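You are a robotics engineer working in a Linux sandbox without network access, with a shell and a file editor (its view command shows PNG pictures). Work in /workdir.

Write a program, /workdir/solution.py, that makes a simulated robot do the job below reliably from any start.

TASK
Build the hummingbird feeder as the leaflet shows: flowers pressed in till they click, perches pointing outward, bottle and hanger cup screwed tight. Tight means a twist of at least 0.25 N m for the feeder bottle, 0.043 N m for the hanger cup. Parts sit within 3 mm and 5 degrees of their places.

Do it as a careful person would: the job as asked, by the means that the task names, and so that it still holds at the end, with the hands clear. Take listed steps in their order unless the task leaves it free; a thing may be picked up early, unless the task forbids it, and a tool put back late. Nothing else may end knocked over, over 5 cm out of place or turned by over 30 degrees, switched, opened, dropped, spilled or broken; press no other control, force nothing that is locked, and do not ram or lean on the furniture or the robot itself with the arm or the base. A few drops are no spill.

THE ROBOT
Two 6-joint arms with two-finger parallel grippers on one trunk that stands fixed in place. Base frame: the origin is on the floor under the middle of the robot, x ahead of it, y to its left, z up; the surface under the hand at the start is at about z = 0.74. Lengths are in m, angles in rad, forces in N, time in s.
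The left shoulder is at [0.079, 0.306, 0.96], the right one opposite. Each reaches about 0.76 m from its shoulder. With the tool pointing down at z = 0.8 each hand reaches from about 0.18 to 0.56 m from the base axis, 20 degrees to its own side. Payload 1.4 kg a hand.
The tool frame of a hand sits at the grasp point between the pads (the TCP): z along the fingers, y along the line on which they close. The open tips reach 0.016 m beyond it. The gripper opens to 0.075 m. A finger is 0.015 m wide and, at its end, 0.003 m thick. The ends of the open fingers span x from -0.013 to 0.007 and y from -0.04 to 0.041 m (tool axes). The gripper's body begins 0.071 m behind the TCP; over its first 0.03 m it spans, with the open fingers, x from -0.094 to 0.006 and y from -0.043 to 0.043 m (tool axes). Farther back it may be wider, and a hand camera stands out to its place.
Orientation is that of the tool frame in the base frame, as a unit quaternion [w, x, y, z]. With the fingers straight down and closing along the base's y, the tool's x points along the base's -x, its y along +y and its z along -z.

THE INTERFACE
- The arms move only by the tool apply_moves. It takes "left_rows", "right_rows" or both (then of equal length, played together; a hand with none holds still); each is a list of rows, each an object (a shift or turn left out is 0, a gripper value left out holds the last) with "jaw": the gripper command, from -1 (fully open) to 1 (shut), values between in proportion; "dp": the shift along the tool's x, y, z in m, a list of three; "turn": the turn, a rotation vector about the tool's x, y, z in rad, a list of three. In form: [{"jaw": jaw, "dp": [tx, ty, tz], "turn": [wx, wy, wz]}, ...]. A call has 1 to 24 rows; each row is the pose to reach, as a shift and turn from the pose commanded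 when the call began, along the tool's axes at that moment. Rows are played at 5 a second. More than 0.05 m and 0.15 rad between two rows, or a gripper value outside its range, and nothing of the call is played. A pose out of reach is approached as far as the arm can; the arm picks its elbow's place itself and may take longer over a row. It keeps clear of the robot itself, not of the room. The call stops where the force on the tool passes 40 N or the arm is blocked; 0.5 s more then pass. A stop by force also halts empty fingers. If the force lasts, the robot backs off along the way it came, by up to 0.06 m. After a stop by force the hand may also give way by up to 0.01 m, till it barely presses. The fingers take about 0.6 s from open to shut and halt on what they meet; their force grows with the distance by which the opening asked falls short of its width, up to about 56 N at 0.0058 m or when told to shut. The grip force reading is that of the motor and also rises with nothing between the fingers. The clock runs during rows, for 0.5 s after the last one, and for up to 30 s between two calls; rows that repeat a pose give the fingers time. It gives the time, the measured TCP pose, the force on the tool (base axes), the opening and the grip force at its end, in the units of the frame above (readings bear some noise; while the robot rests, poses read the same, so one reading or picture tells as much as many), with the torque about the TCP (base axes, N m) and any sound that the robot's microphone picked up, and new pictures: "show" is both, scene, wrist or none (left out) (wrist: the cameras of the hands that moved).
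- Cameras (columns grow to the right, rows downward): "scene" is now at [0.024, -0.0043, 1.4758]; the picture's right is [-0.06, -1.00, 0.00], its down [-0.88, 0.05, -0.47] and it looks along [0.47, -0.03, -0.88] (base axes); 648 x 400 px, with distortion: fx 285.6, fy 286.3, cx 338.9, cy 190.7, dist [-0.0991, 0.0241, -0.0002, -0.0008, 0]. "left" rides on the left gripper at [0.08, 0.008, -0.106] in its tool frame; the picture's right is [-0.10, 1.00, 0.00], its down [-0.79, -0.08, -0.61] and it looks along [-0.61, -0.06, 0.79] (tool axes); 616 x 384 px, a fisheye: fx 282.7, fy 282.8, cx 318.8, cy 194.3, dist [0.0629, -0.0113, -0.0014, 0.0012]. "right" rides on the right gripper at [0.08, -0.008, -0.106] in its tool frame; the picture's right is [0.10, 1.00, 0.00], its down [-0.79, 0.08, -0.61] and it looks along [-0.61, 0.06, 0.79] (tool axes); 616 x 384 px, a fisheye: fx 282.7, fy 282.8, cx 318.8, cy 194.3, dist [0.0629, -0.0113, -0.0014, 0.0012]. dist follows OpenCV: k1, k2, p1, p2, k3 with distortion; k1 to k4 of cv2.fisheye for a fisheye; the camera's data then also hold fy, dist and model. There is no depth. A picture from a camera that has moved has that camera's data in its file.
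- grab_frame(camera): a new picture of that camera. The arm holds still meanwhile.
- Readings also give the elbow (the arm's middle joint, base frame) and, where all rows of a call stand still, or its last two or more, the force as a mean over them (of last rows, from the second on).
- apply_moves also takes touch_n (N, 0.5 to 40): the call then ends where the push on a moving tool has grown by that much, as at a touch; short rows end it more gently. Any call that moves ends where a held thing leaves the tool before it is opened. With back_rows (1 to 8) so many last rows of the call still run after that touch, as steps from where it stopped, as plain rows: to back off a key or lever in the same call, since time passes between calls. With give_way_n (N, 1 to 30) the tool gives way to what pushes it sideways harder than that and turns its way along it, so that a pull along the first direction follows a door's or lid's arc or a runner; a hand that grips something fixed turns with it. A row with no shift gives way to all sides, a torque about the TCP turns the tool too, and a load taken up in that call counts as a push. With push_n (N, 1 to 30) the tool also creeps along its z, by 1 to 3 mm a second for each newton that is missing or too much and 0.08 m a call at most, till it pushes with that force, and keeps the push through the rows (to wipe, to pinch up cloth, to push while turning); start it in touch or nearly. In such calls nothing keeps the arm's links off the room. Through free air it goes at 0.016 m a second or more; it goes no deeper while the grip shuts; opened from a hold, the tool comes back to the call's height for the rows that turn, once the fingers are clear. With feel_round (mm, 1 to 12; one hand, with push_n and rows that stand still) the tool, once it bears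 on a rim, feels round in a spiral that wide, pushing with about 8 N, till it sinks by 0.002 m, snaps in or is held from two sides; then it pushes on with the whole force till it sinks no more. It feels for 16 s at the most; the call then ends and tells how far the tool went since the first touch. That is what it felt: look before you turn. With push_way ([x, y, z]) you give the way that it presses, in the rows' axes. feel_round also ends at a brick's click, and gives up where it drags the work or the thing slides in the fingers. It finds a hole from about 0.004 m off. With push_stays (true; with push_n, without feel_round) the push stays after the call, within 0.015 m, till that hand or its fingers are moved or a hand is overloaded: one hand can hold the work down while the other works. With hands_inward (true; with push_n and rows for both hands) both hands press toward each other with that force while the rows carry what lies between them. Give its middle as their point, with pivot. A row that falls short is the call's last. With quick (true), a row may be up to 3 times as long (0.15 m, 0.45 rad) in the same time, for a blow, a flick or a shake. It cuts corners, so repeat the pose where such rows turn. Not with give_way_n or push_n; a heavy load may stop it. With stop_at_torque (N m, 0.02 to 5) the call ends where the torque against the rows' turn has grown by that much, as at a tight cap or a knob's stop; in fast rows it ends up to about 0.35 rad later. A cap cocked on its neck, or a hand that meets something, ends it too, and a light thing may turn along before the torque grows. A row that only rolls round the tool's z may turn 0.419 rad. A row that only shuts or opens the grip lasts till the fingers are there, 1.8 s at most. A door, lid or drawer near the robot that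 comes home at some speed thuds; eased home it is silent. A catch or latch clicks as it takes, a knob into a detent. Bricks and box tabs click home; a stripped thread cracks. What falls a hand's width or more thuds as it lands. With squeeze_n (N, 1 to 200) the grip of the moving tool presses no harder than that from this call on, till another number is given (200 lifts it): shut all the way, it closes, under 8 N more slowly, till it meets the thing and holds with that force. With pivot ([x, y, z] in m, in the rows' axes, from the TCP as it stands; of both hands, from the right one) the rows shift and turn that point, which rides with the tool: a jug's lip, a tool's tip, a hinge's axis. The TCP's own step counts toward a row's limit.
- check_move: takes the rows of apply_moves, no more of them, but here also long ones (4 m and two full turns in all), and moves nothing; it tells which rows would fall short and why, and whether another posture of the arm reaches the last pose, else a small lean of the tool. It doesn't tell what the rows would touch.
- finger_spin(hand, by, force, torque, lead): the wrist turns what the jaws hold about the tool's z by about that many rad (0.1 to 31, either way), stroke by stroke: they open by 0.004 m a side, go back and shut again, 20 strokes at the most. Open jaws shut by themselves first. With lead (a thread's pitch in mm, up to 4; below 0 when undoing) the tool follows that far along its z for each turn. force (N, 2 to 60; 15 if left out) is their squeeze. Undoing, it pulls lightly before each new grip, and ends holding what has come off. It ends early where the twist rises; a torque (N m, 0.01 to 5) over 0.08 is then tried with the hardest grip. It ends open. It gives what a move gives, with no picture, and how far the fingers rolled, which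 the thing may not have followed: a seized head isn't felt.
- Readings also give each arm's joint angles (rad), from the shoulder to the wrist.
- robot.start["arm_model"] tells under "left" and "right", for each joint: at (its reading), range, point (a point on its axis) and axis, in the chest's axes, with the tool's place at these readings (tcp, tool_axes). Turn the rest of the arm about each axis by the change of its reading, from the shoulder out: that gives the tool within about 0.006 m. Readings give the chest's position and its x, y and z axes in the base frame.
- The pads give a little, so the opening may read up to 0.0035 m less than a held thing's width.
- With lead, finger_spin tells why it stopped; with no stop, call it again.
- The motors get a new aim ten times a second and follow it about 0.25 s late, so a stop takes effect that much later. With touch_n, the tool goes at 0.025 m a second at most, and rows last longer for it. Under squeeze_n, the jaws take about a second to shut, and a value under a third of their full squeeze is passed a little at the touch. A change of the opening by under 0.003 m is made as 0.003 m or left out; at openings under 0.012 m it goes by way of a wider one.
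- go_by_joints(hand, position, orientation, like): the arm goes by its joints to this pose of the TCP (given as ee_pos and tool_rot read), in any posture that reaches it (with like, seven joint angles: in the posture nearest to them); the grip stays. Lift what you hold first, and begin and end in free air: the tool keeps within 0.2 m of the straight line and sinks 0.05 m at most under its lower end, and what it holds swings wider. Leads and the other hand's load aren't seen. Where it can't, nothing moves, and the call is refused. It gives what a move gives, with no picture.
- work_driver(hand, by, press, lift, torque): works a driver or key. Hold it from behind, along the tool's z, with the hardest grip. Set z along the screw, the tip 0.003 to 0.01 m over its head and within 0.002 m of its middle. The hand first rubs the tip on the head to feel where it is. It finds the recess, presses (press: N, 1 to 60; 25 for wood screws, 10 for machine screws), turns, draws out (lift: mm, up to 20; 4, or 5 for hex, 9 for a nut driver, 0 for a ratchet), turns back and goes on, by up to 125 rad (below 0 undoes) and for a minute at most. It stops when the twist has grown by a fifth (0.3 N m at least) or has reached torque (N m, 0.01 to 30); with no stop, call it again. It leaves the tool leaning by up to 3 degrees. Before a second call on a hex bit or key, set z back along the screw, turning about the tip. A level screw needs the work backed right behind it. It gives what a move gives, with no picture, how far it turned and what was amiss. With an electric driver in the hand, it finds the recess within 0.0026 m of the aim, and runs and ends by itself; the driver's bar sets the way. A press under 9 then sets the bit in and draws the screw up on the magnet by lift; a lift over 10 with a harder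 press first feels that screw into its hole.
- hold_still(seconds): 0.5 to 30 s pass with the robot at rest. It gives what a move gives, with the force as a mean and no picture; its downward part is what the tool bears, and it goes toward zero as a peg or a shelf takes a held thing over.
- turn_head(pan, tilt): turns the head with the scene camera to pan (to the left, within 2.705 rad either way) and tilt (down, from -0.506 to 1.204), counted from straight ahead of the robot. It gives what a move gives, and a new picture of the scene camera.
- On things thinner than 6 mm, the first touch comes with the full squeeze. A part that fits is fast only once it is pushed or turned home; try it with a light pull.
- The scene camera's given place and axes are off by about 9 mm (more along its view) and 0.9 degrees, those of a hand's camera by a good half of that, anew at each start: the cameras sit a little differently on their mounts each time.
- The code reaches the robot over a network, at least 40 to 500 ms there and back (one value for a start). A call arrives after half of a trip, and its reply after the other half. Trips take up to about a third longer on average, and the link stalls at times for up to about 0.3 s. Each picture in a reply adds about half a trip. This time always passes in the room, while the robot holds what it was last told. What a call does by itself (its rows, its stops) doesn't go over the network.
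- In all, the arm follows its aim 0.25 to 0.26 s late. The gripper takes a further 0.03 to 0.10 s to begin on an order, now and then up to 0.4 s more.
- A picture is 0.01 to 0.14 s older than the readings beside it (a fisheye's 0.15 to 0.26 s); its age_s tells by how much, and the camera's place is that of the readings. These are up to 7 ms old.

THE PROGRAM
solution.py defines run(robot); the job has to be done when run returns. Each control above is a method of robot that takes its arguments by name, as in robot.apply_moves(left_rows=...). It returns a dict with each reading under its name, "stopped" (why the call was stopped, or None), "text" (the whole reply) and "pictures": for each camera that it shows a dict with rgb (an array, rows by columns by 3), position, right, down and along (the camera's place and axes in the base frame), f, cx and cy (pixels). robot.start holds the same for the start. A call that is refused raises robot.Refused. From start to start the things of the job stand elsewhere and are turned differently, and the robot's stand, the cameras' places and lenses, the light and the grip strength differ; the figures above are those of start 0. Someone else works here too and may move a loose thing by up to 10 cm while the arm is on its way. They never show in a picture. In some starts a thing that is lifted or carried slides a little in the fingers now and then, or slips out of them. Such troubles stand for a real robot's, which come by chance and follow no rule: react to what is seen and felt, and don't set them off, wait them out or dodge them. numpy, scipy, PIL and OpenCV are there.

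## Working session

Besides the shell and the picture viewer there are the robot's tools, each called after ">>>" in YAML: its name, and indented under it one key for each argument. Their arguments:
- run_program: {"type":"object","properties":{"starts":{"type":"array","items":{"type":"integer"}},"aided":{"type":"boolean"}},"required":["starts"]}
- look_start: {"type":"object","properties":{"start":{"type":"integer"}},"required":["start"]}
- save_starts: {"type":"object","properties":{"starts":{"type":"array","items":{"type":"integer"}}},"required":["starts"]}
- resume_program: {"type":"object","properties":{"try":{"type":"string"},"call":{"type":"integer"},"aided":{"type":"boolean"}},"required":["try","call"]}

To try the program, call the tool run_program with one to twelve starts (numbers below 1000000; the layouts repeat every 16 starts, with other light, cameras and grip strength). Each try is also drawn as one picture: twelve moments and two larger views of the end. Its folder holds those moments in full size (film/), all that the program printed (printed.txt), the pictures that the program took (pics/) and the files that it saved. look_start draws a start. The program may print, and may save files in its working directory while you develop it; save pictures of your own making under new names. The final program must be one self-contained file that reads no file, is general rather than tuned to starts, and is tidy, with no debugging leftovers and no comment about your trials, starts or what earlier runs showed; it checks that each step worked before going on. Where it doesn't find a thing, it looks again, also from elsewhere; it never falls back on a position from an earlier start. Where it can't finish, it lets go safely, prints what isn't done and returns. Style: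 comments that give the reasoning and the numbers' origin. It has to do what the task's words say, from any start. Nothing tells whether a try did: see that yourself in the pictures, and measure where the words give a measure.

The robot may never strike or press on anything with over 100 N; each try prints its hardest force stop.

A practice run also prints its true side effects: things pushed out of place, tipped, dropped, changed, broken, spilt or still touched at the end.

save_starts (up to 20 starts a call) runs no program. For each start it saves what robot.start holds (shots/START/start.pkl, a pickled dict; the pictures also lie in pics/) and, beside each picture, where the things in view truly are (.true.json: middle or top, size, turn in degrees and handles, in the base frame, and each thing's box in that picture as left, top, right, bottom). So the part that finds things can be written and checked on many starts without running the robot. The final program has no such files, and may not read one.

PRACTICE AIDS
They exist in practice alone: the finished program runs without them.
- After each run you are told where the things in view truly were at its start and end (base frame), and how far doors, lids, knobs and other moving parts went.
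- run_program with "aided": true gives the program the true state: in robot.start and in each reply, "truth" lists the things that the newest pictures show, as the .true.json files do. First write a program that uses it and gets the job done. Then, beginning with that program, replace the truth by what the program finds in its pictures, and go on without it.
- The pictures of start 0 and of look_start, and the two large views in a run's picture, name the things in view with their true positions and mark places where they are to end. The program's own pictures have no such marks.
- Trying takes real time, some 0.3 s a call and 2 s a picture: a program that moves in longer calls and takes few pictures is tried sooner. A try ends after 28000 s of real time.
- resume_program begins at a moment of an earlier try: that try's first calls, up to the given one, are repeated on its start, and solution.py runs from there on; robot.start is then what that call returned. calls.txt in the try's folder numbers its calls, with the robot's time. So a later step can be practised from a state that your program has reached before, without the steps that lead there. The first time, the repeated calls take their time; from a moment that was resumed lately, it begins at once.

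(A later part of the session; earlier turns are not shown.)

```bash
cd /workdir/dev; cat src/30_vision.py src/40_belief.py src/55_kinds.py
```

```text
# ---------------------------------------------------------------- pictures

WOOD = np.array([0.31, 0.43])  # the table's log(R/G) and log(G/B); a camera's cast is counted from it
GRAZING = 0.39  # seen more flatly than this (a sine), the bottle's tinted wall mirrors the room and is not red


def chroma(image):
    logs = np.log(np.maximum(image, 0) + 4)  # the 4 keeps the grain of dark pixels from looking coloured
    return logs[..., 0] - logs[..., 1], logs[..., 1] - logs[..., 2]


def colour_cast(rgb):
    a, b = chroma(rgb.astype(np.float32))
    wood = (a > 0.2) & (a < 0.5) & (b > 0.3) & (b < 0.65)
    if wood.sum() < 2000:
        return np.zeros(2)
    return np.array([np.median(a[wood]), np.median(b[wood])]) - WOOD


def likeness(colour, image, cast):
    """How far (0 to 1) each pixel has that colour.  Ratios of channels, so shade does not matter.

    Typical (a, b): red (1.4, 0.1), yellow (0.2, 1.5), green (-0.5, 0.5), copper (0.7, 0.85), the clear
    basin (0.18, 0.05), boards (0.2, 0.33).  The ramps run between these and the table's.
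    """
    a, b = chroma(image)
    a, b = a - cast[0], b - cast[1]
    if colour == RED:
        return ramp(a - b, 0.25, 0.7)
    if colour == YELLOW:
        return ramp(b - a, 0.35, 0.9) * ramp(a, -0.2, -0.05)
    if colour == GREEN:
        return ramp(a, 0.1, -0.3) * ramp(b, 0.08, 0.22)
    if colour == COPPER:
        return ramp(a + b, 0.85, 1.35) * ramp(abs(a - b), 0.75, 0.45)
    if colour == CLEAR:
        return ramp(b, 0.36, 0.16) * ramp(a, 0.02, 0.1) * ramp(a - b, 0.7, 0.35)
    if colour == BOARD:
        # Light thrown back by red things shifts a by more than a board does, so only steps in this tell.
        wooden = ramp(a, 0.02, 0.1) * ramp(a, 0.7, 0.55) * ramp(b, 0.12, 0.22) * ramp(b, 0.9, 0.7)
        return wooden * np.clip((WOOD[0] - a) / 0.13, -1.5, 1.5)
    return ramp(image.max(-1), 140, 70) * ramp(np.maximum(a, b), 0.3, 0.1)


def cast_rays(triangles, rays):
    """For unit rays from the origin: distance to the nearest front-facing triangle, and its index."""
    a, b, c = np.moveaxis(triangles, 1, 0)
    single = rays.astype(np.float32)
    inside = True
    for u, v in ((a, b), (b, c), (c, a)):
        inside = inside & (single @ np.cross(u, v).T.astype(np.float32) <= 0)
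    ray, face = np.nonzero(inside)
    normal = np.cross(b - a, c - a)[face]
    depth = (normal * a[face]).sum(1) / ((normal * rays[ray]).sum(1) - 1e-20)
    order = np.argsort(-depth)
    order = order[depth[order] > 0]
    distance, index = np.full(len(rays), 9.0), np.full(len(rays), -1)
    distance[ray[order]], index[ray[order]] = depth[order], face[order]
    return distance, index


class View:
    """One picture, with its lens and the pose that its camera is believed to have had."""

    def __init__(self, picture, camera, cast):
        self.image = cv2.GaussianBlur(picture["rgb"].astype(np.float32), (0, 0), 0.6)
        self.camera, self.cast, self.pose = camera, cast, camera.pose()
        self.focal = np.array([picture["f"], picture["fy"]])
        self.middle = np.array([picture["cx"], picture["cy"]])
        self.dist, self.fisheye = np.asarray(picture["dist"], float), picture["model"] == "fisheye"

    def project(self, points):
        """Pixels of points given in the camera's frame, by OpenCV's two lens models."""
        x, y, z = np.moveaxis(points, -1, 0)
        k = self.dist
        if self.fisheye:
            r = np.hypot(x, y) + 1e-12
            angle = np.arctan2(r, z)
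            gain = angle * np.polyval([k[3], k[2], k[1], k[0], 1], angle ** 2) / r
            return np.stack([x * gain, y * gain], -1) * self.focal + self.middle
        x, y = x / z, y / z
        r2 = x * x + y * y
        gain = np.polyval([k[4], k[1], k[0], 1], r2)
        return np.stack([x * gain + 2 * k[2] * x * y + k[3] * (r2 + 2 * x * x),
                         y * gain + k[2] * (r2 + 2 * y * y) + 2 * k[3] * x * y], -1) * self.focal + self.middle

    def shows(self, points):
        """Whether points in the camera's frame are in the picture; a fisheye is black beyond 1 rad."""
        pixels = self.project(points)
        return ((unit(points)[..., 2] > 0.54) & (pixels > 4).all(-1)
                & (pixels < np.array(self.image.shape[1::-1]) - 5).all(-1))

    def sample(self, pixels):
        pixels = pixels.astype(np.float32)
        return cv2.remap(self.image, pixels[..., 0], pixels[..., 1], cv2.INTER_CUBIC)

    def from_above(self, xs, ys, z):
        """The picture as it falls on a level plane (rows along x), black where it does not reach."""
        grid = np.stack(np.broadcast_arrays(xs[:, None], ys[None], z), -1)
        points = apply(inverse(self.pose), grid)
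        return self.sample(self.project(points)) * self.shows(points)[..., None]

    def onto_plane(self, points, z):
        """Where the camera sees these points against a level plane (x and y)."""
        eye = self.pose[:3, 3]
        return eye[:2] + (points[..., :2] - eye[:2]) * (z - eye[2]) / np.minimum(points[..., 2:] - eye[2], -0.01)

    def outline(self, shape, pose, bodies):
        """Visible points, 3 px apart, on a shape's silhouette and creases.  bodies: all that may hide them.

        Gives the points in the camera's frame, the way across the edge from its nearer to its farther side,
        and the colours on these two sides.
        """
        to_camera = inverse(self.pose)

        def seen(body, body_pose):
            local = to_camera @ body_pose
            vertices = apply(local, body.vertices)
            square = -((body.normals @ local[:3, :3].T) * unit(vertices[body.faces].mean(1))).sum(1)
            return vertices, square > GRAZING * body.glossy

        def cone(body, body_pose):
            centre = apply(to_camera @ body_pose, body.centre)[0]
            ratio = body.radius / np.linalg.norm(centre)
            return unit(centre), np.arcsin(ratio) if ratio < 1 else np.pi

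        vertices, front = seen(shape, pose)
        sides = front[shape.sides]
        edge = np.flatnonzero((sides[:, 0] != sides[:, 1]) | (shape.sharp & sides.all(1)))
        a, b = vertices[shape.edges[edge, 0]], vertices[shape.edges[edge, 1]]
        length = np.linalg.norm(unit(a) - unit(b), axis=1) * self.focal[0] + 1e-9
        ends = np.cumsum(length)
        step = np.clip(ends[-1] / 150, 1.5, 3.0)
        along = np.arange(step / 2, ends[-1], step)
        k = np.searchsorted(ends, along)
        points = b[k] + (a[k] - b[k]) * ((ends[k] - along) / length[k])[:, None]
        inside = self.shows(points)
        # Where it is seen nearly end on, it is too uncertain where a tinted wall begins to mirror.
        inside &= ~shape.glossy[shape.sides[edge[k], 0]] | (abs((unit(b[k] - a[k]) * unit(points)).sum(1)) < 0.8)
        points, k = points[inside], k[inside]
        across = unit(np.cross(b[k] - a[k], points))

        axis, spread = cone(shape, pose)
        triangles, colours = [], []
        for body, body_pose in bodies:
            other_axis, other_spread = cone(body, body_pose)
            if np.arccos(np.clip(axis @ other_axis, -1, 1)) < spread + other_spread:
                vertices, front = seen(body, body_pose)
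                triangles.append(vertices[body.faces[front]])
                colours.append(body.colours[front])
        triangles, colours = np.vstack(triangles), np.concatenate(colours + [[NOTHING]])
        (d0, f0), (d1, f1) = (cast_rays(triangles, unit(unit(points) + side * 0.7 / self.focal[0] * across))
                              for side in (-1, 1))
        flip = d1 < d0
        near, far = colours[np.where(flip, f1, f0)], colours[np.where(flip, f0, f1)]
        # Just inside a rounded silhouette the surface is already several mm nearer than the edge.
        depth = np.linalg.norm(points, axis=1)
        keep = ((np.maximum(d0, d1) > depth - 2 * MM) & (np.minimum(d0, d1) > depth - 12 * MM)
                & np.isin(near, shape.colours) & (near != NOTHING)
                & ((abs(d0 - d1) > 2 * MM) | shape.sharp[edge[k]] | (near != far)))
        return points[keep], np.where(flip[:, None], -across, across)[keep], near[keep], far[keep]

    def find_edges(self, pixels, normals, near, far, reach):
        """How far along its normal each edge point's match lies in the picture, and a weight for it.

        A match is a peak of the colour gradient where the shape's colour ends; shadows do not pass that.
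        """
        offsets = np.arange(-reach - 2, reach + 2.01, 0.5)
        strip = self.sample(pixels[:, None] + normals[:, None] * offsets[:, None])
        slope = np.linalg.norm(strip[:, 2:] - strip[:, :-2], axis=2)
        before, here, after = slope[:, 2:-4], slope[:, 3:-3], slope[:, 4:-2]
        offsets = offsets[4:-4]
        own = np.zeros(strip.shape[:2])
        for colour in np.unique(near):
            own[near == colour] = likeness(colour, strip[near == colour], self.cast)
        inner, outer = own[:, :-8], own[:, 8:]
        gate = ramp(np.where((near == far)[:, None], np.maximum(inner, outer), inner - outer), 0, 0.5)
        gate = gate * ramp(here, 2, 7) * (here >= before) * (here > after)
        best = (gate * np.minimum(here, 40) ** 0.5 * np.exp(-(offsets / reach) ** 2)).argmax(1)
        pick = np.arange(len(best)), best
        bend = np.minimum(before[pick] - 2 * here[pick] + after[pick], -1e-6)
        return offsets[best] + np.clip(0.25 * (before[pick] - after[pick]) / bend, -0.3, 0.3), gate[pick]

    def measure(self, shape, pose, bodies, reach):
        """Normal equations (6 x 6, 6) for the motion that lays the shape on its edges in the picture,
        and the counts of outline points (found, expected)."""
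        points, across, near, far = self.outline(shape, pose, bodies)
        crease = near == far
        if crease.all():
            return np.zeros((6, 6)), np.zeros(6), np.zeros(2)
        pixels = self.project(points)
        slopes = np.stack([self.project(points + 1e-6 * axis) - pixels for axis in np.eye(3)], -1) / 1e-6
        tangent = unit((slopes @ np.cross(across, points)[..., None])[..., 0])
        normals = np.c_[tangent[:, 1], -tangent[:, 0]]
        pull = (normals[:, None] @ slopes)[:, 0]
        outward = np.sign((pull * across).sum(1))[:, None]
        offset, weight = self.find_edges(pixels, normals * outward, near, far, reach)
        # Creases are faint and close together, so they only count once the silhouette is in place.
        share = np.where(crease, 0.4 * (reach <= 3), 1.0)
        count = np.array([(share * (weight > 0.3) * ramp(abs(offset), 1.6, 0.6)).sum(), share.sum()])
        weight = weight * share / (1 + (offset / (0.4 * reach)) ** 2) ** 2
        # Neighbours share their errors (blur, glints, the shape's own): only so many count as independent.
        weight *= min(1.0, (15 if shape.glossy.any() else 40) / share.sum()) / (0.2 * reach) ** 2
        pull = pull * outward @ self.pose[:3, :3].T
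        rows = np.c_[pull, np.cross(apply(self.pose, points), pull)]
        return rows.T @ (rows * weight[:, None]), rows.T @ (weight * offset), count


def match_poses(views, points, colours, turns, around, reach, heights, count, hide):
    """Poses of a body on the table that best explain the colour patches near a place, best first.

    Each turn's silhouette is drawn on a level plane and slid over the picture of that plane, by FFT.
    hide: points of other known things, whose patches are blanked.
    """
    centre = (points.min(0) + points.max(0)) / 2
    radius = np.linalg.norm(points - centre, axis=1).max()
    cell = match_cell(radius)
    size = fft.next_fast_len(int(2 * (1.15 * radius + reach) / cell) + 4, True)
    steps = (np.arange(size) - size // 2) * cell
    plane = TABLE + min(radius / 2, 0.02)
    # A band-pass makes the score rest on outlines, so that it bears gaps and touching neighbours.
    wave = np.hypot(*np.meshgrid(fft.fftfreq(size), fft.rfftfreq(size), indexing="ij")) * 2 * np.pi
    band = (np.exp(-(0.5 * wave) ** 2) * (1 - 0.9 * np.exp(-(3 * wave) ** 2))).astype(np.float32)
    patches = []
    for view in views:
        patch = view.from_above(around[0] + steps, around[1] + steps, plane)
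        free = 1 - stamp(view.onto_plane(hide, plane), around[0] + steps, around[1] + steps)
        patches.append({c: fft.rfft2((likeness(c, patch, view.cast) * free).astype(np.float32))
                        for c in np.unique(colours)})
    found = []
    slide = fft.fftfreq(size) * size * cell
    too_far = np.hypot(slide[:, None], slide) > reach
    for some in np.array_split(turns, len(turns) * max(len(points), size * size) // 400000 + 1):
        cloud = apply(some, points - centre)
        middle = np.c_[np.tile(around[:2], (len(some), 1)), TABLE - cloud[..., 2].min(1)]
        cloud += middle[:, None]
        total = np.zeros((len(heights), len(some), size, size), np.float32)
        for view, patch in zip(views, patches):
            order = np.argsort(cloud[..., 2], axis=1) if len(patch) > 1 else np.arange(len(points))[None]
            cells = np.round((view.onto_plane(cloud, plane) - around[:2]) / cell).astype(int) + size // 2
            cells = np.take_along_axis(np.clip(cells, 0, size - 1), order[..., None], 1)
            drawn = np.zeros((len(some), size, size), np.uint8)
            drawn[np.arange(len(some))[:, None], cells[..., 0], cells[..., 1]] = colours[order]
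            spectra = {c: fft.rfft2((drawn == c).astype(np.float32)) for c in patch}
            score = fft.irfft2(sum(spectra[c].conj() * band * patch[c] for c in patch), (size, size))
            score /= np.sqrt(sum(abs(s) ** 2 * band for s in spectra.values()).sum((1, 2)))[:, None, None]
            spot = np.r_[around[:2], plane]
            for k, height in enumerate(heights):
                parallax = (view.onto_plane(spot + height * Z, plane) - spot[:2]) / cell
                total[k] += np.roll(score, -np.round(parallax).astype(int), (1, 2))
        total[:, :, too_far] = -np.inf
        flat = np.moveaxis(total, 0, 1).reshape(len(some), -1)
        k, i, j = np.unravel_index(flat.argmax(1), (len(heights), size, size))
        poses = frame(place=middle + np.c_[slide[i], slide[j], np.take(heights, k)]) @ some @ shift(*-centre)
        found += zip(flat.max(1), poses)
    best = []
    for _, pose in sorted(found, key=lambda entry: -entry[0]):
        if all(angle_between(pose, other) > 0.4 for other in best):
            best.append(pose)
        if len(best) == count:
            break
    return best


def match_cell(radius):
    return float(np.clip(round(radius / 14, 4), 1.5 * MM, 4 * MM))


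def stamp(points, xs, ys):
    """A map over xs, ys that is 1 in and next to the cells that hold the points."""
    cells = np.round((points - [xs[0], ys[0]]) / (xs[1] - xs[0])).astype(int)
    cells = cells[(cells >= 0).all(1) & (cells < [len(xs), len(ys)]).all(1)]
    out = np.zeros((len(xs), len(ys)), np.uint8)
    out[cells[:, 0], cells[:, 1]] = 1
    return cv2.dilate(out, np.ones((3, 3), np.uint8))


# ---------------------------------------------------------------- the estimate

class Belief:
    """The joint covariance of all estimated quantities."""

    def __init__(self):
        self.nodes, self.covariance = [], np.zeros((0, 0))

    def add(self, node, size):
        start = len(self.covariance)
        self.covariance = np.pad(self.covariance, (0, size))
        self.nodes.append(node)
        return slice(start, start + size)

    def step(self, normal, gradient):
        """One Gauss-Newton step of the iterated Kalman update; gives the covariance that it would leave."""
        drift = np.concatenate([node.drift() for node in self.nodes])
        after = np.linalg.solve(np.eye(len(drift)) + self.covariance @ normal, self.covariance)
        change = after @ (gradient + normal @ drift) - drift
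        for node in self.nodes:
            node.step(change[node.slot])
        return (after + after.T) / 2

    def accept(self, covariance):
        self.covariance = covariance
        for node in self.nodes:
            node.prior = node.value


def spread(lengths, angles):
    return np.r_[np.broadcast_to(lengths, 3), np.broadcast_to(angles, 3)]


class Node:
    """A frame whose pose in its parent frame is estimated."""

    def __init__(self, belief, parent, value, deviation):
        self.belief, self.slot = belief, belief.add(self, len(deviation))
        self.reset(parent, value, deviation)

    def reset(self, parent, value, deviation):
        self.parent, self.value, self.prior = parent, value, value
        self.belief.covariance[self.slot] = self.belief.covariance[:, self.slot] = 0
        self.loosen(deviation)

    def blur(self, deviation):
        return np.diag(np.square(deviation))

    def loosen(self, deviation):
        self.belief.covariance[self.slot, self.slot] += self.blur(deviation)

    def pose(self):
        return self.value if self.parent is None else self.parent.pose() @ self.value

    def motions(self):
        return adjoint(self.pose())

    def jacobian(self):
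        """How the frame moves (about the base frame's origin) with each estimated quantity."""
        out = np.zeros((6, len(self.belief.covariance))) if self.parent is None else self.parent.jacobian()
        out[:, self.slot] += self.motions()
        return out

    def drift(self):
        return to_twist(inverse(self.prior) @ self.value)

    def step(self, change):
        self.value = self.value @ from_twist(change)


# ---------------------------------------------------------------- the kinds of things, and how to hold them

class Grips:
    """Hand poses in a part's frame, with the width between the pads and whether they do for mounting."""

    def __init__(self, shape, spots, weight):
        """spots: (middle between the pads, turns of the closing line y, width, mm from the fingertips, mounts)."""
        poses, widths, mounts = [], [], []
        for middle, turns, width, inset, mount in spots:
            some = combos(shift(*np.multiply(middle, MM)), turns, turn(Y, circle(24)), turn(Z, [0, np.pi]),
                          shift(z=(inset - FINGER[-1, 0]) * MM))
            some = some[self.gap(shape, some, (width + 5) * MM) > 1.5 * MM]
            poses.append(some)
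            widths += [width * MM] * len(some)
            mounts.append(-some[:, 2, 2] > mount)
        self.poses, self.widths, self.mounts = np.concatenate(poses), np.array(widths), np.concatenate(mounts)
        # Thin spots make poor grips, and so do those far from the middle of a heavy part: it may swing round.
        levers = np.linalg.norm(self.poses[:, :3, 3] - shape.centre, axis=1)
        self.costs = 0.8 * (self.widths < 6 * MM) + 4 * ramp(weight * levers, 0.07, 0.09)
        # How near the fingers pass the part itself as they come, wide open or barely.
        self.gaps = [[self.gap(shape, pose @ shift(z=[0, -0.01, -0.02]), width + wider).min()
                      for pose, width in zip(self.poses, self.widths)] for wider in (16 * MM, 9 * MM)]
        self.gaps = np.array(self.gaps)

    @staticmethod
    def gap(shape, poses, opening):
        hand = hand_spheres(opening)
        return (shape.distance(apply(poses, hand[:, :3]), 0.05) - hand[:, 3]).min(1)


class Kind:
    """period: the turn about z after which it looks the same.  tumbles: the orientations to try when it may
    lie any way.  level: it normally stands flat.  squeeze, weight: in N."""

    def __init__(self, name, shape, colour, period, tumbles=None, level=False, spots=(), squeeze=25, weight=0.0, screwed=False):
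        self.name, self.shape, self.colour, self.period = name, shape, colour, period
        self.tumbles, self.level, self.squeeze, self.weight, self.screwed = tumbles, level, squeeze, weight, screwed
        self.grips = Grips(shape, spots, weight) if spots else None


def half_turn(count):
    return turn(Z, circle(count, np.pi))


# A grip mounts its part if the fingers point down the part's axis at least this well (a cosine).
# What is to be screwed has to be held straight from behind.
SLANTED, STRAIGHT, NEVER = 0.49, 0.999, 2
BASIN = Kind("basin", basin_shape(), CLEAR, 2 * np.pi / 3, level=True, weight=2.0,
             spots=[((x, y, 15), turn(Z, angle), 16.6, 5.5, NEVER) for (x, y), angle in zip(on_thirds(SOCKET_CIRCLE + 3), THIRDS)])
COVER = Kind("cover", cover_shape(), RED, 2 * np.pi / 3, all_turns(120, 4, 2 * np.pi / 3), level=True,
             spots=[((0, 0, z), half_turn(9), 46.6, 5.5, SLANTED) for z in (12, 14.5)])
FLOWER = Kind("flower", flower_shape(), YELLOW, np.pi / 3, all_turns(100, 2, np.pi / 3),
              spots=[((0, 0, 20), half_turn(3), 22.9, 4.5, SLANTED), ((0, 0, 5), half_turn(6), 7.4, 5, NEVER)])
PERCH = Kind("perch", perch_shape(), GREEN, 2 * np.pi, all_turns(150, 20),
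             spots=[((0, 0, 28), half_turn(1), 13.1, 6, SLANTED), ((2, 0, 31), half_turn(1), 13.1, 4.5, SLANTED),
                    ((0, 0, 8), half_turn(2), 10.1, 5, NEVER), ((22, 0, 25), half_turn(1), 5, 5, NEVER),
                    ((31, 0, 25), turn(X, np.pi / 2), 5, 6, NEVER)])
BOTTLE = Kind("bottle", bottle_shape(), RED, 0, all_turns(500, 1), squeeze=45, weight=1.6, screwed=True,
              spots=[((0, 0, z), half_turn(4), 55, 10, mount) for z, mount in ((42, NEVER), (56, NEVER), (80, NEVER), (108, STRAIGHT))]
              + [((0, 0, 9), half_turn(12), 25.2, 6, NEVER)])
CUP = Kind("hanger cup", cup_shape(), COPPER, np.pi, all_turns(180, 3, np.pi), squeeze=15, screwed=True,
           spots=[((0, 0, 24), half_turn(6), 45.2, 6, STRAIGHT), ((0, 0, 5.5), half_turn(6), 18.8, 5, NEVER),
                  ((0, 0, 49), half_turn(1), 3.2, 8, NEVER)])
# The boards that the parts came on are only known as obstacles.
BOARDS = [Kind("bottle rack", rack_shape(), BOARD, 2 * np.pi, level=True),
          Kind("flower board", flower_board_shape(), BOARD, np.pi, level=True),
          Kind("perch board", perch_board_shape(), BOARD, 2 * np.pi, level=True)]
# The gripper's body and roll housing, as far as they hide things from the other camera.
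HAND_BODY = Shape([(prism(oblong(-94, 6, -43, 43), -101, -57), NOTHING), (prism(ring(32, 10, (-44, 0)), -200, -100), NOTHING)])

# How far a thing may have shifted unseen: standing flat, lying any way, in the fingers, mounted.
SLACK_LEVEL, SLACK_LOOSE = spread((0.02, 0.02, 0), (0, 0, 0.2)), spread(0.008, 0.15)
SLACK_HELD, SLACK_MOUNTED = spread(3 * MM, 0.15), spread(2.5 * MM, 0.1)


class Thing(Node):
    def __init__(self, belief, kind):
        self.kind, self.shape, self.known, self.slack = kind, kind.shape, False, SLACK_LOOSE
        self.failed, self.turned = [], 0.0  # the picks that did not work; how far it has been screwed down
        super().__init__(belief, None, np.eye(4), np.zeros(6))

    def give(self):
        """Its motions for shifts along and turns about the axes in which it gives: at its middle, its seat or the pads."""
        seat = np.eye(4) if isinstance(self.parent, Thing) else inverse(self.value)
        axes = adjoint(shift(*self.shape.centre) if self.parent is None else seat)
        axes[5] *= self.kind.period > 0  # no picture shows a round thing's turn about its axis
        return axes

    def blur(self, deviation):
        return self.give() @ super().blur(deviation) @ self.give().T

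    def put(self, parent, pose, deviation, slack):
        self.reset(parent, pose if parent is None else inverse(parent.pose()) @ pose, deviation)
        self.known, self.slack = True, slack

    def lose(self):
        self.put(None, self.pose(), SLACK_LOOSE, SLACK_LOOSE)
        self.known = False

    def stand(self, pose, doubt):
        """Level on the table at this place and heading."""
        pose = shift(pose[0, 3], pose[1, 3], TABLE) @ turn(Z, heading(pose))
        self.put(None, pose, spread((doubt, doubt, 1 * MM), (0.003, 0.003, doubt / 0.04)), SLACK_LEVEL)

    def trouble(self, arm):
        """An added cost for each grip: those like one that has failed are tried last."""
        poses = self.kind.grips.poses
        return sum((3 * ramp(angle_between(poses, pick.grip), 0.7, 0) for pick in self.failed if pick.arm is arm), np.zeros(len(poses)))

    def middle(self):
        return apply(self.pose(), self.shape.centre)[0]
```

```bash
cd /workdir/dev; sed -n 1,115p src/50_arm.py; cat src/60_scene.py
```

```text
# ---------------------------------------------------------------- the arms

# Link lengths and joint ranges are those of robot.start["arm_model"], without its dummy third joint.
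UPPER_ARM, FOREARM, WRIST, TOOL = 0.264, (0.245, 0.06), 0.074, (0.044, 0.1663)
LOWEST = np.array([-2.583, -1.536, 0.035, -1.536, 0.035, -2.059])
HIGHEST = np.array([3.019, 2.059, 3.054, 1.536, 3.107, 2.059])
# From the readings while pressing on the table: each joint's spring (N m / rad), and how far it stays
# behind its aim through friction (rad).
STIFFNESS = np.array([80, 80, 80, 10, 10, 10.0])
FRICTION = np.array([3.5, 11.5, 9, 6, 6, 5]) * 1e-3
PLAY = 0.003  # half the first joint's backlash; gravity keeps the others' to one side
# Rough link masses (link, centre, kg): only the trend of the sag matters, its size is estimated.
MASSES = ((1, (0, 0, 0.13), 1.2), (2, (0.12, 0, 0.05), 0.9), (3, (0.05, 0, 0.03), 0.45), (4, (0, 0, 0), 0.35),
          (5, (-0.03, 0, -0.1), 0.8))
DOWN = turn(Y, np.pi)
# What the error model leaves unexplained at one posture.
WOBBLE = spread(0.7 * MM, 0.004)


def link_frames(sign, q):
    """The six link frames (the last is the tool's) over the arm's foot; sign is 1 for the right arm."""
    q = np.moveaxis(q, -1, 0)
    steps = (shift(z=0.04) @ turn(Z, sign * q[0]), shift(0.02) @ turn(Y, q[1]),
             shift(z=UPPER_ARM) @ turn(Y, q[2] - np.pi / 2), shift(FOREARM[0], 0, FOREARM[1]) @ turn(Y, q[3]),
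             shift(WRIST) @ turn(Z, sign * (np.pi / 2 - q[4])),
             turn(X, sign * q[5]) @ turn(Y, np.pi / 2) @ shift(TOOL[0], 0, TOOL[1]))
    frames = [steps[0]]
    for step in steps[1:]:
        frames.append(frames[-1] @ step)
    return np.stack(frames, -3)


def joint_motions(sign, frames):
    """For each joint the motion that one rad gives (..., 6 components, 6 joints), about the frames' origin."""
    axes = np.stack([sign * frames[..., 0, :3, 2], frames[..., 1, :3, 1], frames[..., 2, :3, 1], frames[..., 3, :3, 1],
                     -sign * frames[..., 4, :3, 2], sign * frames[..., 4, :3, 0]], -2)
    return np.swapaxes(np.concatenate([np.cross(frames[..., :3, 3][..., [0, 1, 2, 3, 4, 4], :], axes), axes], -1), -1, -2)


def joints_for(sign, pose):
    """Inverse kinematics, elbow up; NaN where the arm is too short."""
    wrist = apply(pose, np.array([-TOOL[0], 0, -TOOL[1]]))[..., 0, :]
    swing = np.arctan2(wrist[..., 1], wrist[..., 0])
    local = turn(Z, -swing) @ pose
    yaw, pitch = np.arcsin(np.clip(local[..., 1, 2], -1, 1)), np.arctan2(-local[..., 2, 2], local[..., 0, 2])
    out = np.hypot(wrist[..., 0], wrist[..., 1]) - 0.02 - WRIST * np.cos(pitch)
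    up = wrist[..., 2] - 0.04 + WRIST * np.sin(pitch)
    span, fore = np.hypot(out, up), np.hypot(*FOREARM)
    with np.errstate(invalid="ignore"):
        shoulder = np.arctan2(out, up) - np.arccos((UPPER_ARM ** 2 + span ** 2 - fore ** 2) / (2 * UPPER_ARM * span))
        elbow = np.arccos((span ** 2 - UPPER_ARM ** 2 - fore ** 2) / (2 * UPPER_ARM * fore))
    elbow = elbow + np.arctan2(FOREARM[1], FOREARM[0])
    roll = turn(Z, -yaw) @ turn(Y, -pitch) @ local
    return np.stack([sign * swing, shoulder, elbow, (pitch - shoulder - elbow + 1.5 * np.pi) % (2 * np.pi) - np.pi,
                     np.pi / 2 - sign * yaw, sign * np.arctan2(roll[..., 2, 1], roll[..., 1, 1])], -1)


def leeway(q):
    """How far (rad) a posture is from a joint's end, a straight elbow or the wrist's gimbal lock."""
    low, high = LOWEST + [0, 0, 0.45, 0, 0.15, 0], HIGHEST - [0, 0, 0, 0, 0.15, 0]
    return np.nan_to_num(np.minimum(q - low, high - q).min(-1), nan=-9)


class Joints(Node):
    """The chain from foot to tool.  Estimated for each joint: offset, sag under load, backlash."""

    def __init__(self, belief, foot, sign):
        # Offsets (rad), sag (rad / N m), backlash (rad) and the first joint's play, from fits to many views.
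        usual = np.r_[np.zeros(6), 0, 0.4, 1.2, 3, 2, 2, 0, 0, 0, 2, 1, 0, 2.5] * 1e-3
        super().__init__(belief, foot, usual, np.r_[25, 15, 15, 35, 25, 35, 0, 0.5, 1.2, 2.5, 2.5, 2.5, 0, 0, 0, 2, 2, 1.5, 1.2] * 1e-3)
        self.sign, self.read, self.play, self.known = sign, np.zeros(6), 0.0, (None, None, None, None)

    def causes(self, q):
        """(..., 6, 19): what each estimated quantity adds to each joint's angle at these readings."""
        frames = link_frames(self.sign, q)
        motions, load = joint_motions(self.sign, frames), np.zeros(q.shape)
        for link, centre, mass in MASSES:
            place = apply(frames[..., link, :, :], np.array(centre))[..., 0, :]
            rise = motions[..., 2, :] + motions[..., 3, :] * place[..., 1:2] - motions[..., 4, :] * place[..., :1]
            load -= 9.8 * mass * rise * (np.arange(6) <= link)
        eye = np.eye(6) + 0 * q[..., None]
        return np.concatenate([eye, eye * load[..., None], eye * np.tanh(load / 0.05)[..., None],
                               -eye[..., :1] * self.play_at(q)[..., None, None]], -1)

    def play_at(self, q):
        return np.clip(self.play + (q[..., 0] - self.read[0]) / PLAY, -1, 1)

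    def frames(self, q):
        return self.parent.pose() @ link_frames(self.sign, q + self.causes(q) @ self.value)

    def pose(self):
        inputs = (self.read, self.value, self.parent.value)
        if any(new is not old for new, old in zip(inputs, self.known)):
            self.known = inputs + (self.frames(self.read)[5],)
        return self.known[3]

    def motions(self):
        return joint_motions(self.sign, self.frames(self.read)) @ self.causes(self.read)

    def drift(self):
        return self.value - self.prior

    def step(self, change):
        self.value = self.value + change


def camera_pose(picture):
    u, _, v = np.linalg.svd(np.c_[picture["right"], picture["down"], picture["along"]])
    return frame(u @ v, picture["position"])


def eased(count):
    t = np.arange(1, count + 1) / count
    return t * t * (3 - 2 * t)

# ---------------------------------------------------------------- what is where

def support(count):
    """The share of an outline that was found; a few points alone prove little."""
    return count[0] / (count[1] + 4)


def evidence(covariance, normal, gradient):
    """The log likelihood, but for a constant, of a measurement under a prior."""
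    blend = np.eye(6) + covariance @ normal
    return (gradient @ np.linalg.solve(blend, covariance @ gradient) - np.linalg.slogdet(blend)[1]) / 2


class Fit:
    """A shape, with all that is mounted on it, laid on its edges in a view."""

    def __init__(self, view, members, others, pose, prior, reaches):
        start = pose
        for reach in reaches:
            self.measured = [pose @ local for _, local in members]
            own = [(shape, where) for (shape, _), where in zip(members, self.measured)]
            self.terms = [view.measure(shape, where, others + own, reach) for shape, where in own]
            normal, gradient, self.count = (sum(values) for values in zip(*self.terms))
            axes = adjoint(pose)
            self.normal, drift = axes.T @ normal @ axes, to_twist(inverse(start) @ pose)
            change = np.linalg.solve(np.eye(6) + prior @ self.normal, prior @ (axes.T @ gradient + self.normal @ drift))
            pose = pose @ from_twist(change - drift)
        self.pose, self.support = pose, support(self.count)
        if members[0][0].glossy.any():
            self.distrust(apply(inverse(pose), view.pose[:3, 3])[0], members[0][0])

    def distrust(self, eye, shape):
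        """Reflections shift a glossy outline as a whole, by a millimetre or so; seen end on, it tells no tilt."""
        tilt = 0.01 + 0.1 * ramp(abs(unit(eye - shape.centre)[2]), 0.75, 0.87)
        near = adjoint(self.pose @ shift(z=np.clip(eye[2], 0.02, 0.13) if tilt > 0.02 else shape.centre[2]))
        normal, gradient, count = self.terms[0]
        blend = np.linalg.inv(np.eye(6) + normal @ near @ np.diag(spread(0.6 * MM, tilt) ** 2) @ near.T)
        self.terms[0] = blend @ normal, blend @ gradient, count
        self.normal = adjoint(self.pose).T @ blend @ normal @ adjoint(self.pose)


MOVED, ANYWHERE = 0.13, 0.3  # how far a thing is sought: others move things by up to 0.1 m
NARROW, WIDE = (5, 4, 3, 2, 2), (12, 10, 8, 6, 4, 3, 2, 2)  # how far (px) edges are sought, step by step


class Scene:
    """Both arms and all things in one estimate, and its update from pictures."""

    def __init__(self, robot):
        self.robot, self.belief, self.chance = robot, Belief(), np.random.default_rng(0)
        self.left, self.right = self.arms = [Arm(robot, self.belief, side) for side in ("left", "right")]
        self.things = [Thing(self.belief, kind) for kind in [BASIN, COVER, BOTTLE, CUP] + [FLOWER, PERCH] * 3 + BOARDS]
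        self.basin, self.cover, self.bottle, self.cup = self.things[:4]
        picture = robot.turn_head(pan=0.0, tilt=1.0)["pictures"]["scene"]  # straight ahead shows the whole table
        self.head = Node(self.belief, None, camera_pose(picture), spread((5 * MM, 5 * MM, 9 * MM), 0.012))

    def other(self, arm):
        return self.right if arm is self.left else self.left

    def family(self, thing):
        return [thing] + [part for part in self.things if part.known and part.parent is thing]

    def members(self, thing):
        back = inverse(thing.pose())
        return [(part.shape, back @ part.pose()) for part in self.family(thing)]

    def bodies(self, without):
        return ([(thing.shape, thing.pose()) for thing in self.things if thing.known and thing not in without]
                + [(shape, arm.pose()) for arm in self.arms if arm.hand not in without
                   for shape in (fingers_shape(arm.width), HAND_BODY)])

    def known_points(self, without, spacing=3 * MM):
        clouds = [apply(thing.pose(), thing.shape.skin(spacing)[0]) for thing in self.things
                  if thing.known and thing not in without and thing.kind.colour != BOARD]
        return np.vstack(clouds + [np.zeros((0, 3))])

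    def relative(self, node, other):
        """How a node's pose as seen from another changes with the estimated quantities, in its own axes."""
        return adjoint(inverse(node.pose())) @ (node.jacobian() - other.jacobian())

    def doubt(self, node, other):
        rows = self.relative(node, other)
        return rows @ self.belief.covariance @ rows.T

    def linearised(self, view, nodes, fit):
        """A fit as normal equations for all estimated quantities."""
        normal, gradient = 0, 0
        for node, measured, (node_normal, node_gradient, _) in zip(nodes, fit.measured, fit.terms):
            own, rows = adjoint(measured), self.relative(node, view.camera)
            weight = own.T @ node_normal @ own
            miss = to_twist(inverse(measured) @ view.pose @ inverse(view.camera.pose()) @ node.pose())
            normal, gradient = normal + rows.T @ weight @ rows, gradient + rows.T @ (own.T @ node_gradient - weight @ miss)
        return normal, gradient

    def update(self, view, nodes, fit):
        for _ in range(3):
            covariance = self.belief.step(*self.linearised(view, nodes, fit))
        self.belief.accept(covariance)
        view.pose = view.camera.pose()

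    def see_fingers(self, arm, view):
        """The fingers' outline ties the camera to the hand.  Tells whether it was found."""
        fingers, prior = [(fingers_shape(arm.width), np.eye(4))], self.doubt(arm.hand, arm.camera)
        # The camera may be farther off its place than edges are sought, most of all along its view.
        starts = view.pose @ combos(shift([0, -0.006, 0.006]), shift(y=[0, -0.006, 0.006]), shift(z=[0, -0.012, 0.012]))
        fit = max((Fit(view, fingers, [], start @ inverse(view.pose) @ arm.pose(), prior, (8, 6, 4, 3, 2, 2)) for start in starts),
                  key=lambda fit: fit.support)
        if fit.support > 0.55:
            self.update(view, [arm.hand], fit)
        return fit.support > 0.55

    def rematch(self, view, thing, reach):
        """Poses near the believed one, shifted and turned on the table, that suit the colours in a view."""
        spacing = 0.7 * match_cell(thing.shape.radius)
        skins = [(apply(local, shape.skin(spacing)[0]), shape.skin(spacing)[1]) for shape, local in self.members(thing)]
        turns = turn(Z, np.arange(-55, 61 if reach < ANYWHERE else 301, 5) * DEG) @ frame(thing.pose()[:3, :3])
        return match_poses([view], np.vstack([s[0] for s in skins]), np.concatenate([s[1] for s in skins]), turns,
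                           thing.middle(), reach, (0,) if thing.slack is SLACK_LEVEL else (0, 0.008), 3,
                           self.known_points(self.family(thing)))

    def observe(self, view, thing, reach=MOVED):
        """Update the estimate with a thing's outline in a view.  Tells whether it was found.

        If it is not where it should be, it is sought as far as it may have slid or, by reach, been moved.
        """
        view.pose = view.camera.pose()
        family, members, pose = self.family(thing), self.members(thing), thing.pose()
        others, tight, slack = self.bodies(family), self.doubt(thing, view.camera), thing.blur(thing.slack)
        sure = 0.5 if self.bottle in family else 0.62  # reflections break up the bottle's outline
        fit = Fit(view, members, others, pose, tight, NARROW)
        if fit.support < sure + 0.15 and reach:
            starts = [pose]
            if fit.support < sure and thing.parent is None:
                starts += self.rematch(view, thing, reach)
            elif fit.support < sure:
                starts += list(pose @ from_twist(1.5 * np.vstack([np.eye(6), -np.eye(6)]) * thing.slack @ thing.give().T))
            for start in starts:
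                wide = Fit(view, members, others, start, tight + slack, WIDE)
                if wide.support > fit.support + (0.06 if start is pose or thing.parent is None else 0.12):
                    fit = wide
                if fit.support > sure + 0.15:
                    break
        if fit.support < sure - 0.15:
            return False
        miss = fit.normal @ to_twist(inverse(pose) @ fit.pose)
        moved = evidence(tight + slack, fit.normal, miss) > evidence(tight, fit.normal, miss) + 3
        if moved and fit.support < sure - 0.05:
            return False
        if moved and thing.slack is SLACK_LEVEL:
            thing.stand(fit.pose, 0.02)
        elif moved:
            thing.put(thing.parent, fit.pose, thing.slack, thing.slack)
        self.update(view, family, fit)
        if thing.slack is SLACK_LOOSE:
            self.ground(thing)
        return True

    def ground(self, thing):
        """A loose part that is found near the table's top, or under it, rests on it."""
        points = apply(thing.pose(), thing.shape.vertices)
        lowest = points[points[:, 2].argmin()]
        miss = TABLE - lowest[2]
        if miss > -3 * MM:
            row = np.r_[Z, np.cross(lowest, Z)] @ thing.jacobian() / (1.5 * MM)
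            self.belief.accept(self.belief.step(np.outer(row, row), row * miss / (1.5 * MM)))

    def identify(self, views, place, things):
        """Which of these unplaced things lies at a place, and how.  The arm is still at the last view."""
        tried = []
        for thing in {thing.kind: thing for thing in things}.values():
            kind = thing.kind
            points, colours = kind.shape.skin(0.7 * match_cell(kind.shape.radius))
            level = turn(Z, circle(round(kind.period / (3 * DEG)), kind.period)) if kind.level else None
            for turns in (level, kind.tumbles):
                if turns is None or (kind.level and turns is not level and tried[-1][0] > 0.55):
                    continue
                flat = turns is level
                # Both views together tell most, but only where the arm's error is the same in both.
                poses = [pose for some, heights in ((views, (0, 0.005, 0.01)), (views[:1], (0,)), (views[1:], (0,)))
                         for pose in match_poses(some, points, colours, turns, place, 0.02 + 0.7 * kind.shape.radius,
                                                 (0,) if flat else heights, 2 if flat else 4, self.known_points(()))]
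                fits = [self.judge(views, kind.shape, pose, flat) + (thing, flat) for pose in poses]
                tried.append(max(fits, key=lambda entry: entry[0]))
        score, pose, thing, flat = max(tried, key=lambda entry: entry[0])
        for twist in self.chance.normal(0, spread(2 * MM, 0.18), (12, 6)):  # out of a false minimum
            if 0.4 < score < 0.82 and not flat:
                start = pose @ shift(*thing.shape.centre) @ from_twist(twist) @ shift(*-thing.shape.centre)
                score, pose = max((score, pose), self.judge(views, thing.shape, start, flat), key=lambda entry: entry[0])
        if score < (0.48 if thing.kind.colour == BOARD or thing.kind is BOTTLE else 0.6):
            return None
        if thing.kind is BOTTLE:  # it is eight-sided and lies on one of its flats
            pose = pose @ turn(Z, np.arctan2(pose[2, 1], pose[2, 0]))
        if flat:
            thing.stand(pose, 3 * MM)
        else:
            thing.put(None, pose, spread(3 * MM, 0.1), SLACK_LOOSE)
        self.observe(views[-1], thing, 0)
        return thing

    def judge(self, views, shape, pose, flat):
        """A guessed pose refined on the views in turn, each of which may be off by its own error; and its support."""
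        members, others, counts = [(shape, np.eye(4))], self.bodies(()), []
        doubt = prior = np.diag((spread((0.01, 0.01, 2 * MM), (0.005, 0.005, 0.1)) if flat else spread(8 * MM, 0.25)) ** 2)
        for view, reaches in zip(views * 2, (WIDE, WIDE, WIDE[2:], WIDE[2:])):
            fit = Fit(view, members, others, pose, doubt, reaches)
            doubt = np.linalg.inv(np.linalg.inv(prior) + fit.normal) + np.diag(spread(2.5 * MM, 0.01) ** 2)
            pose, counts = fit.pose, counts + [fit.count]
            if len(counts) == 2 and max(map(support, counts)) < 0.3:
                break
        return support(sum(counts[-2:])), pose
```

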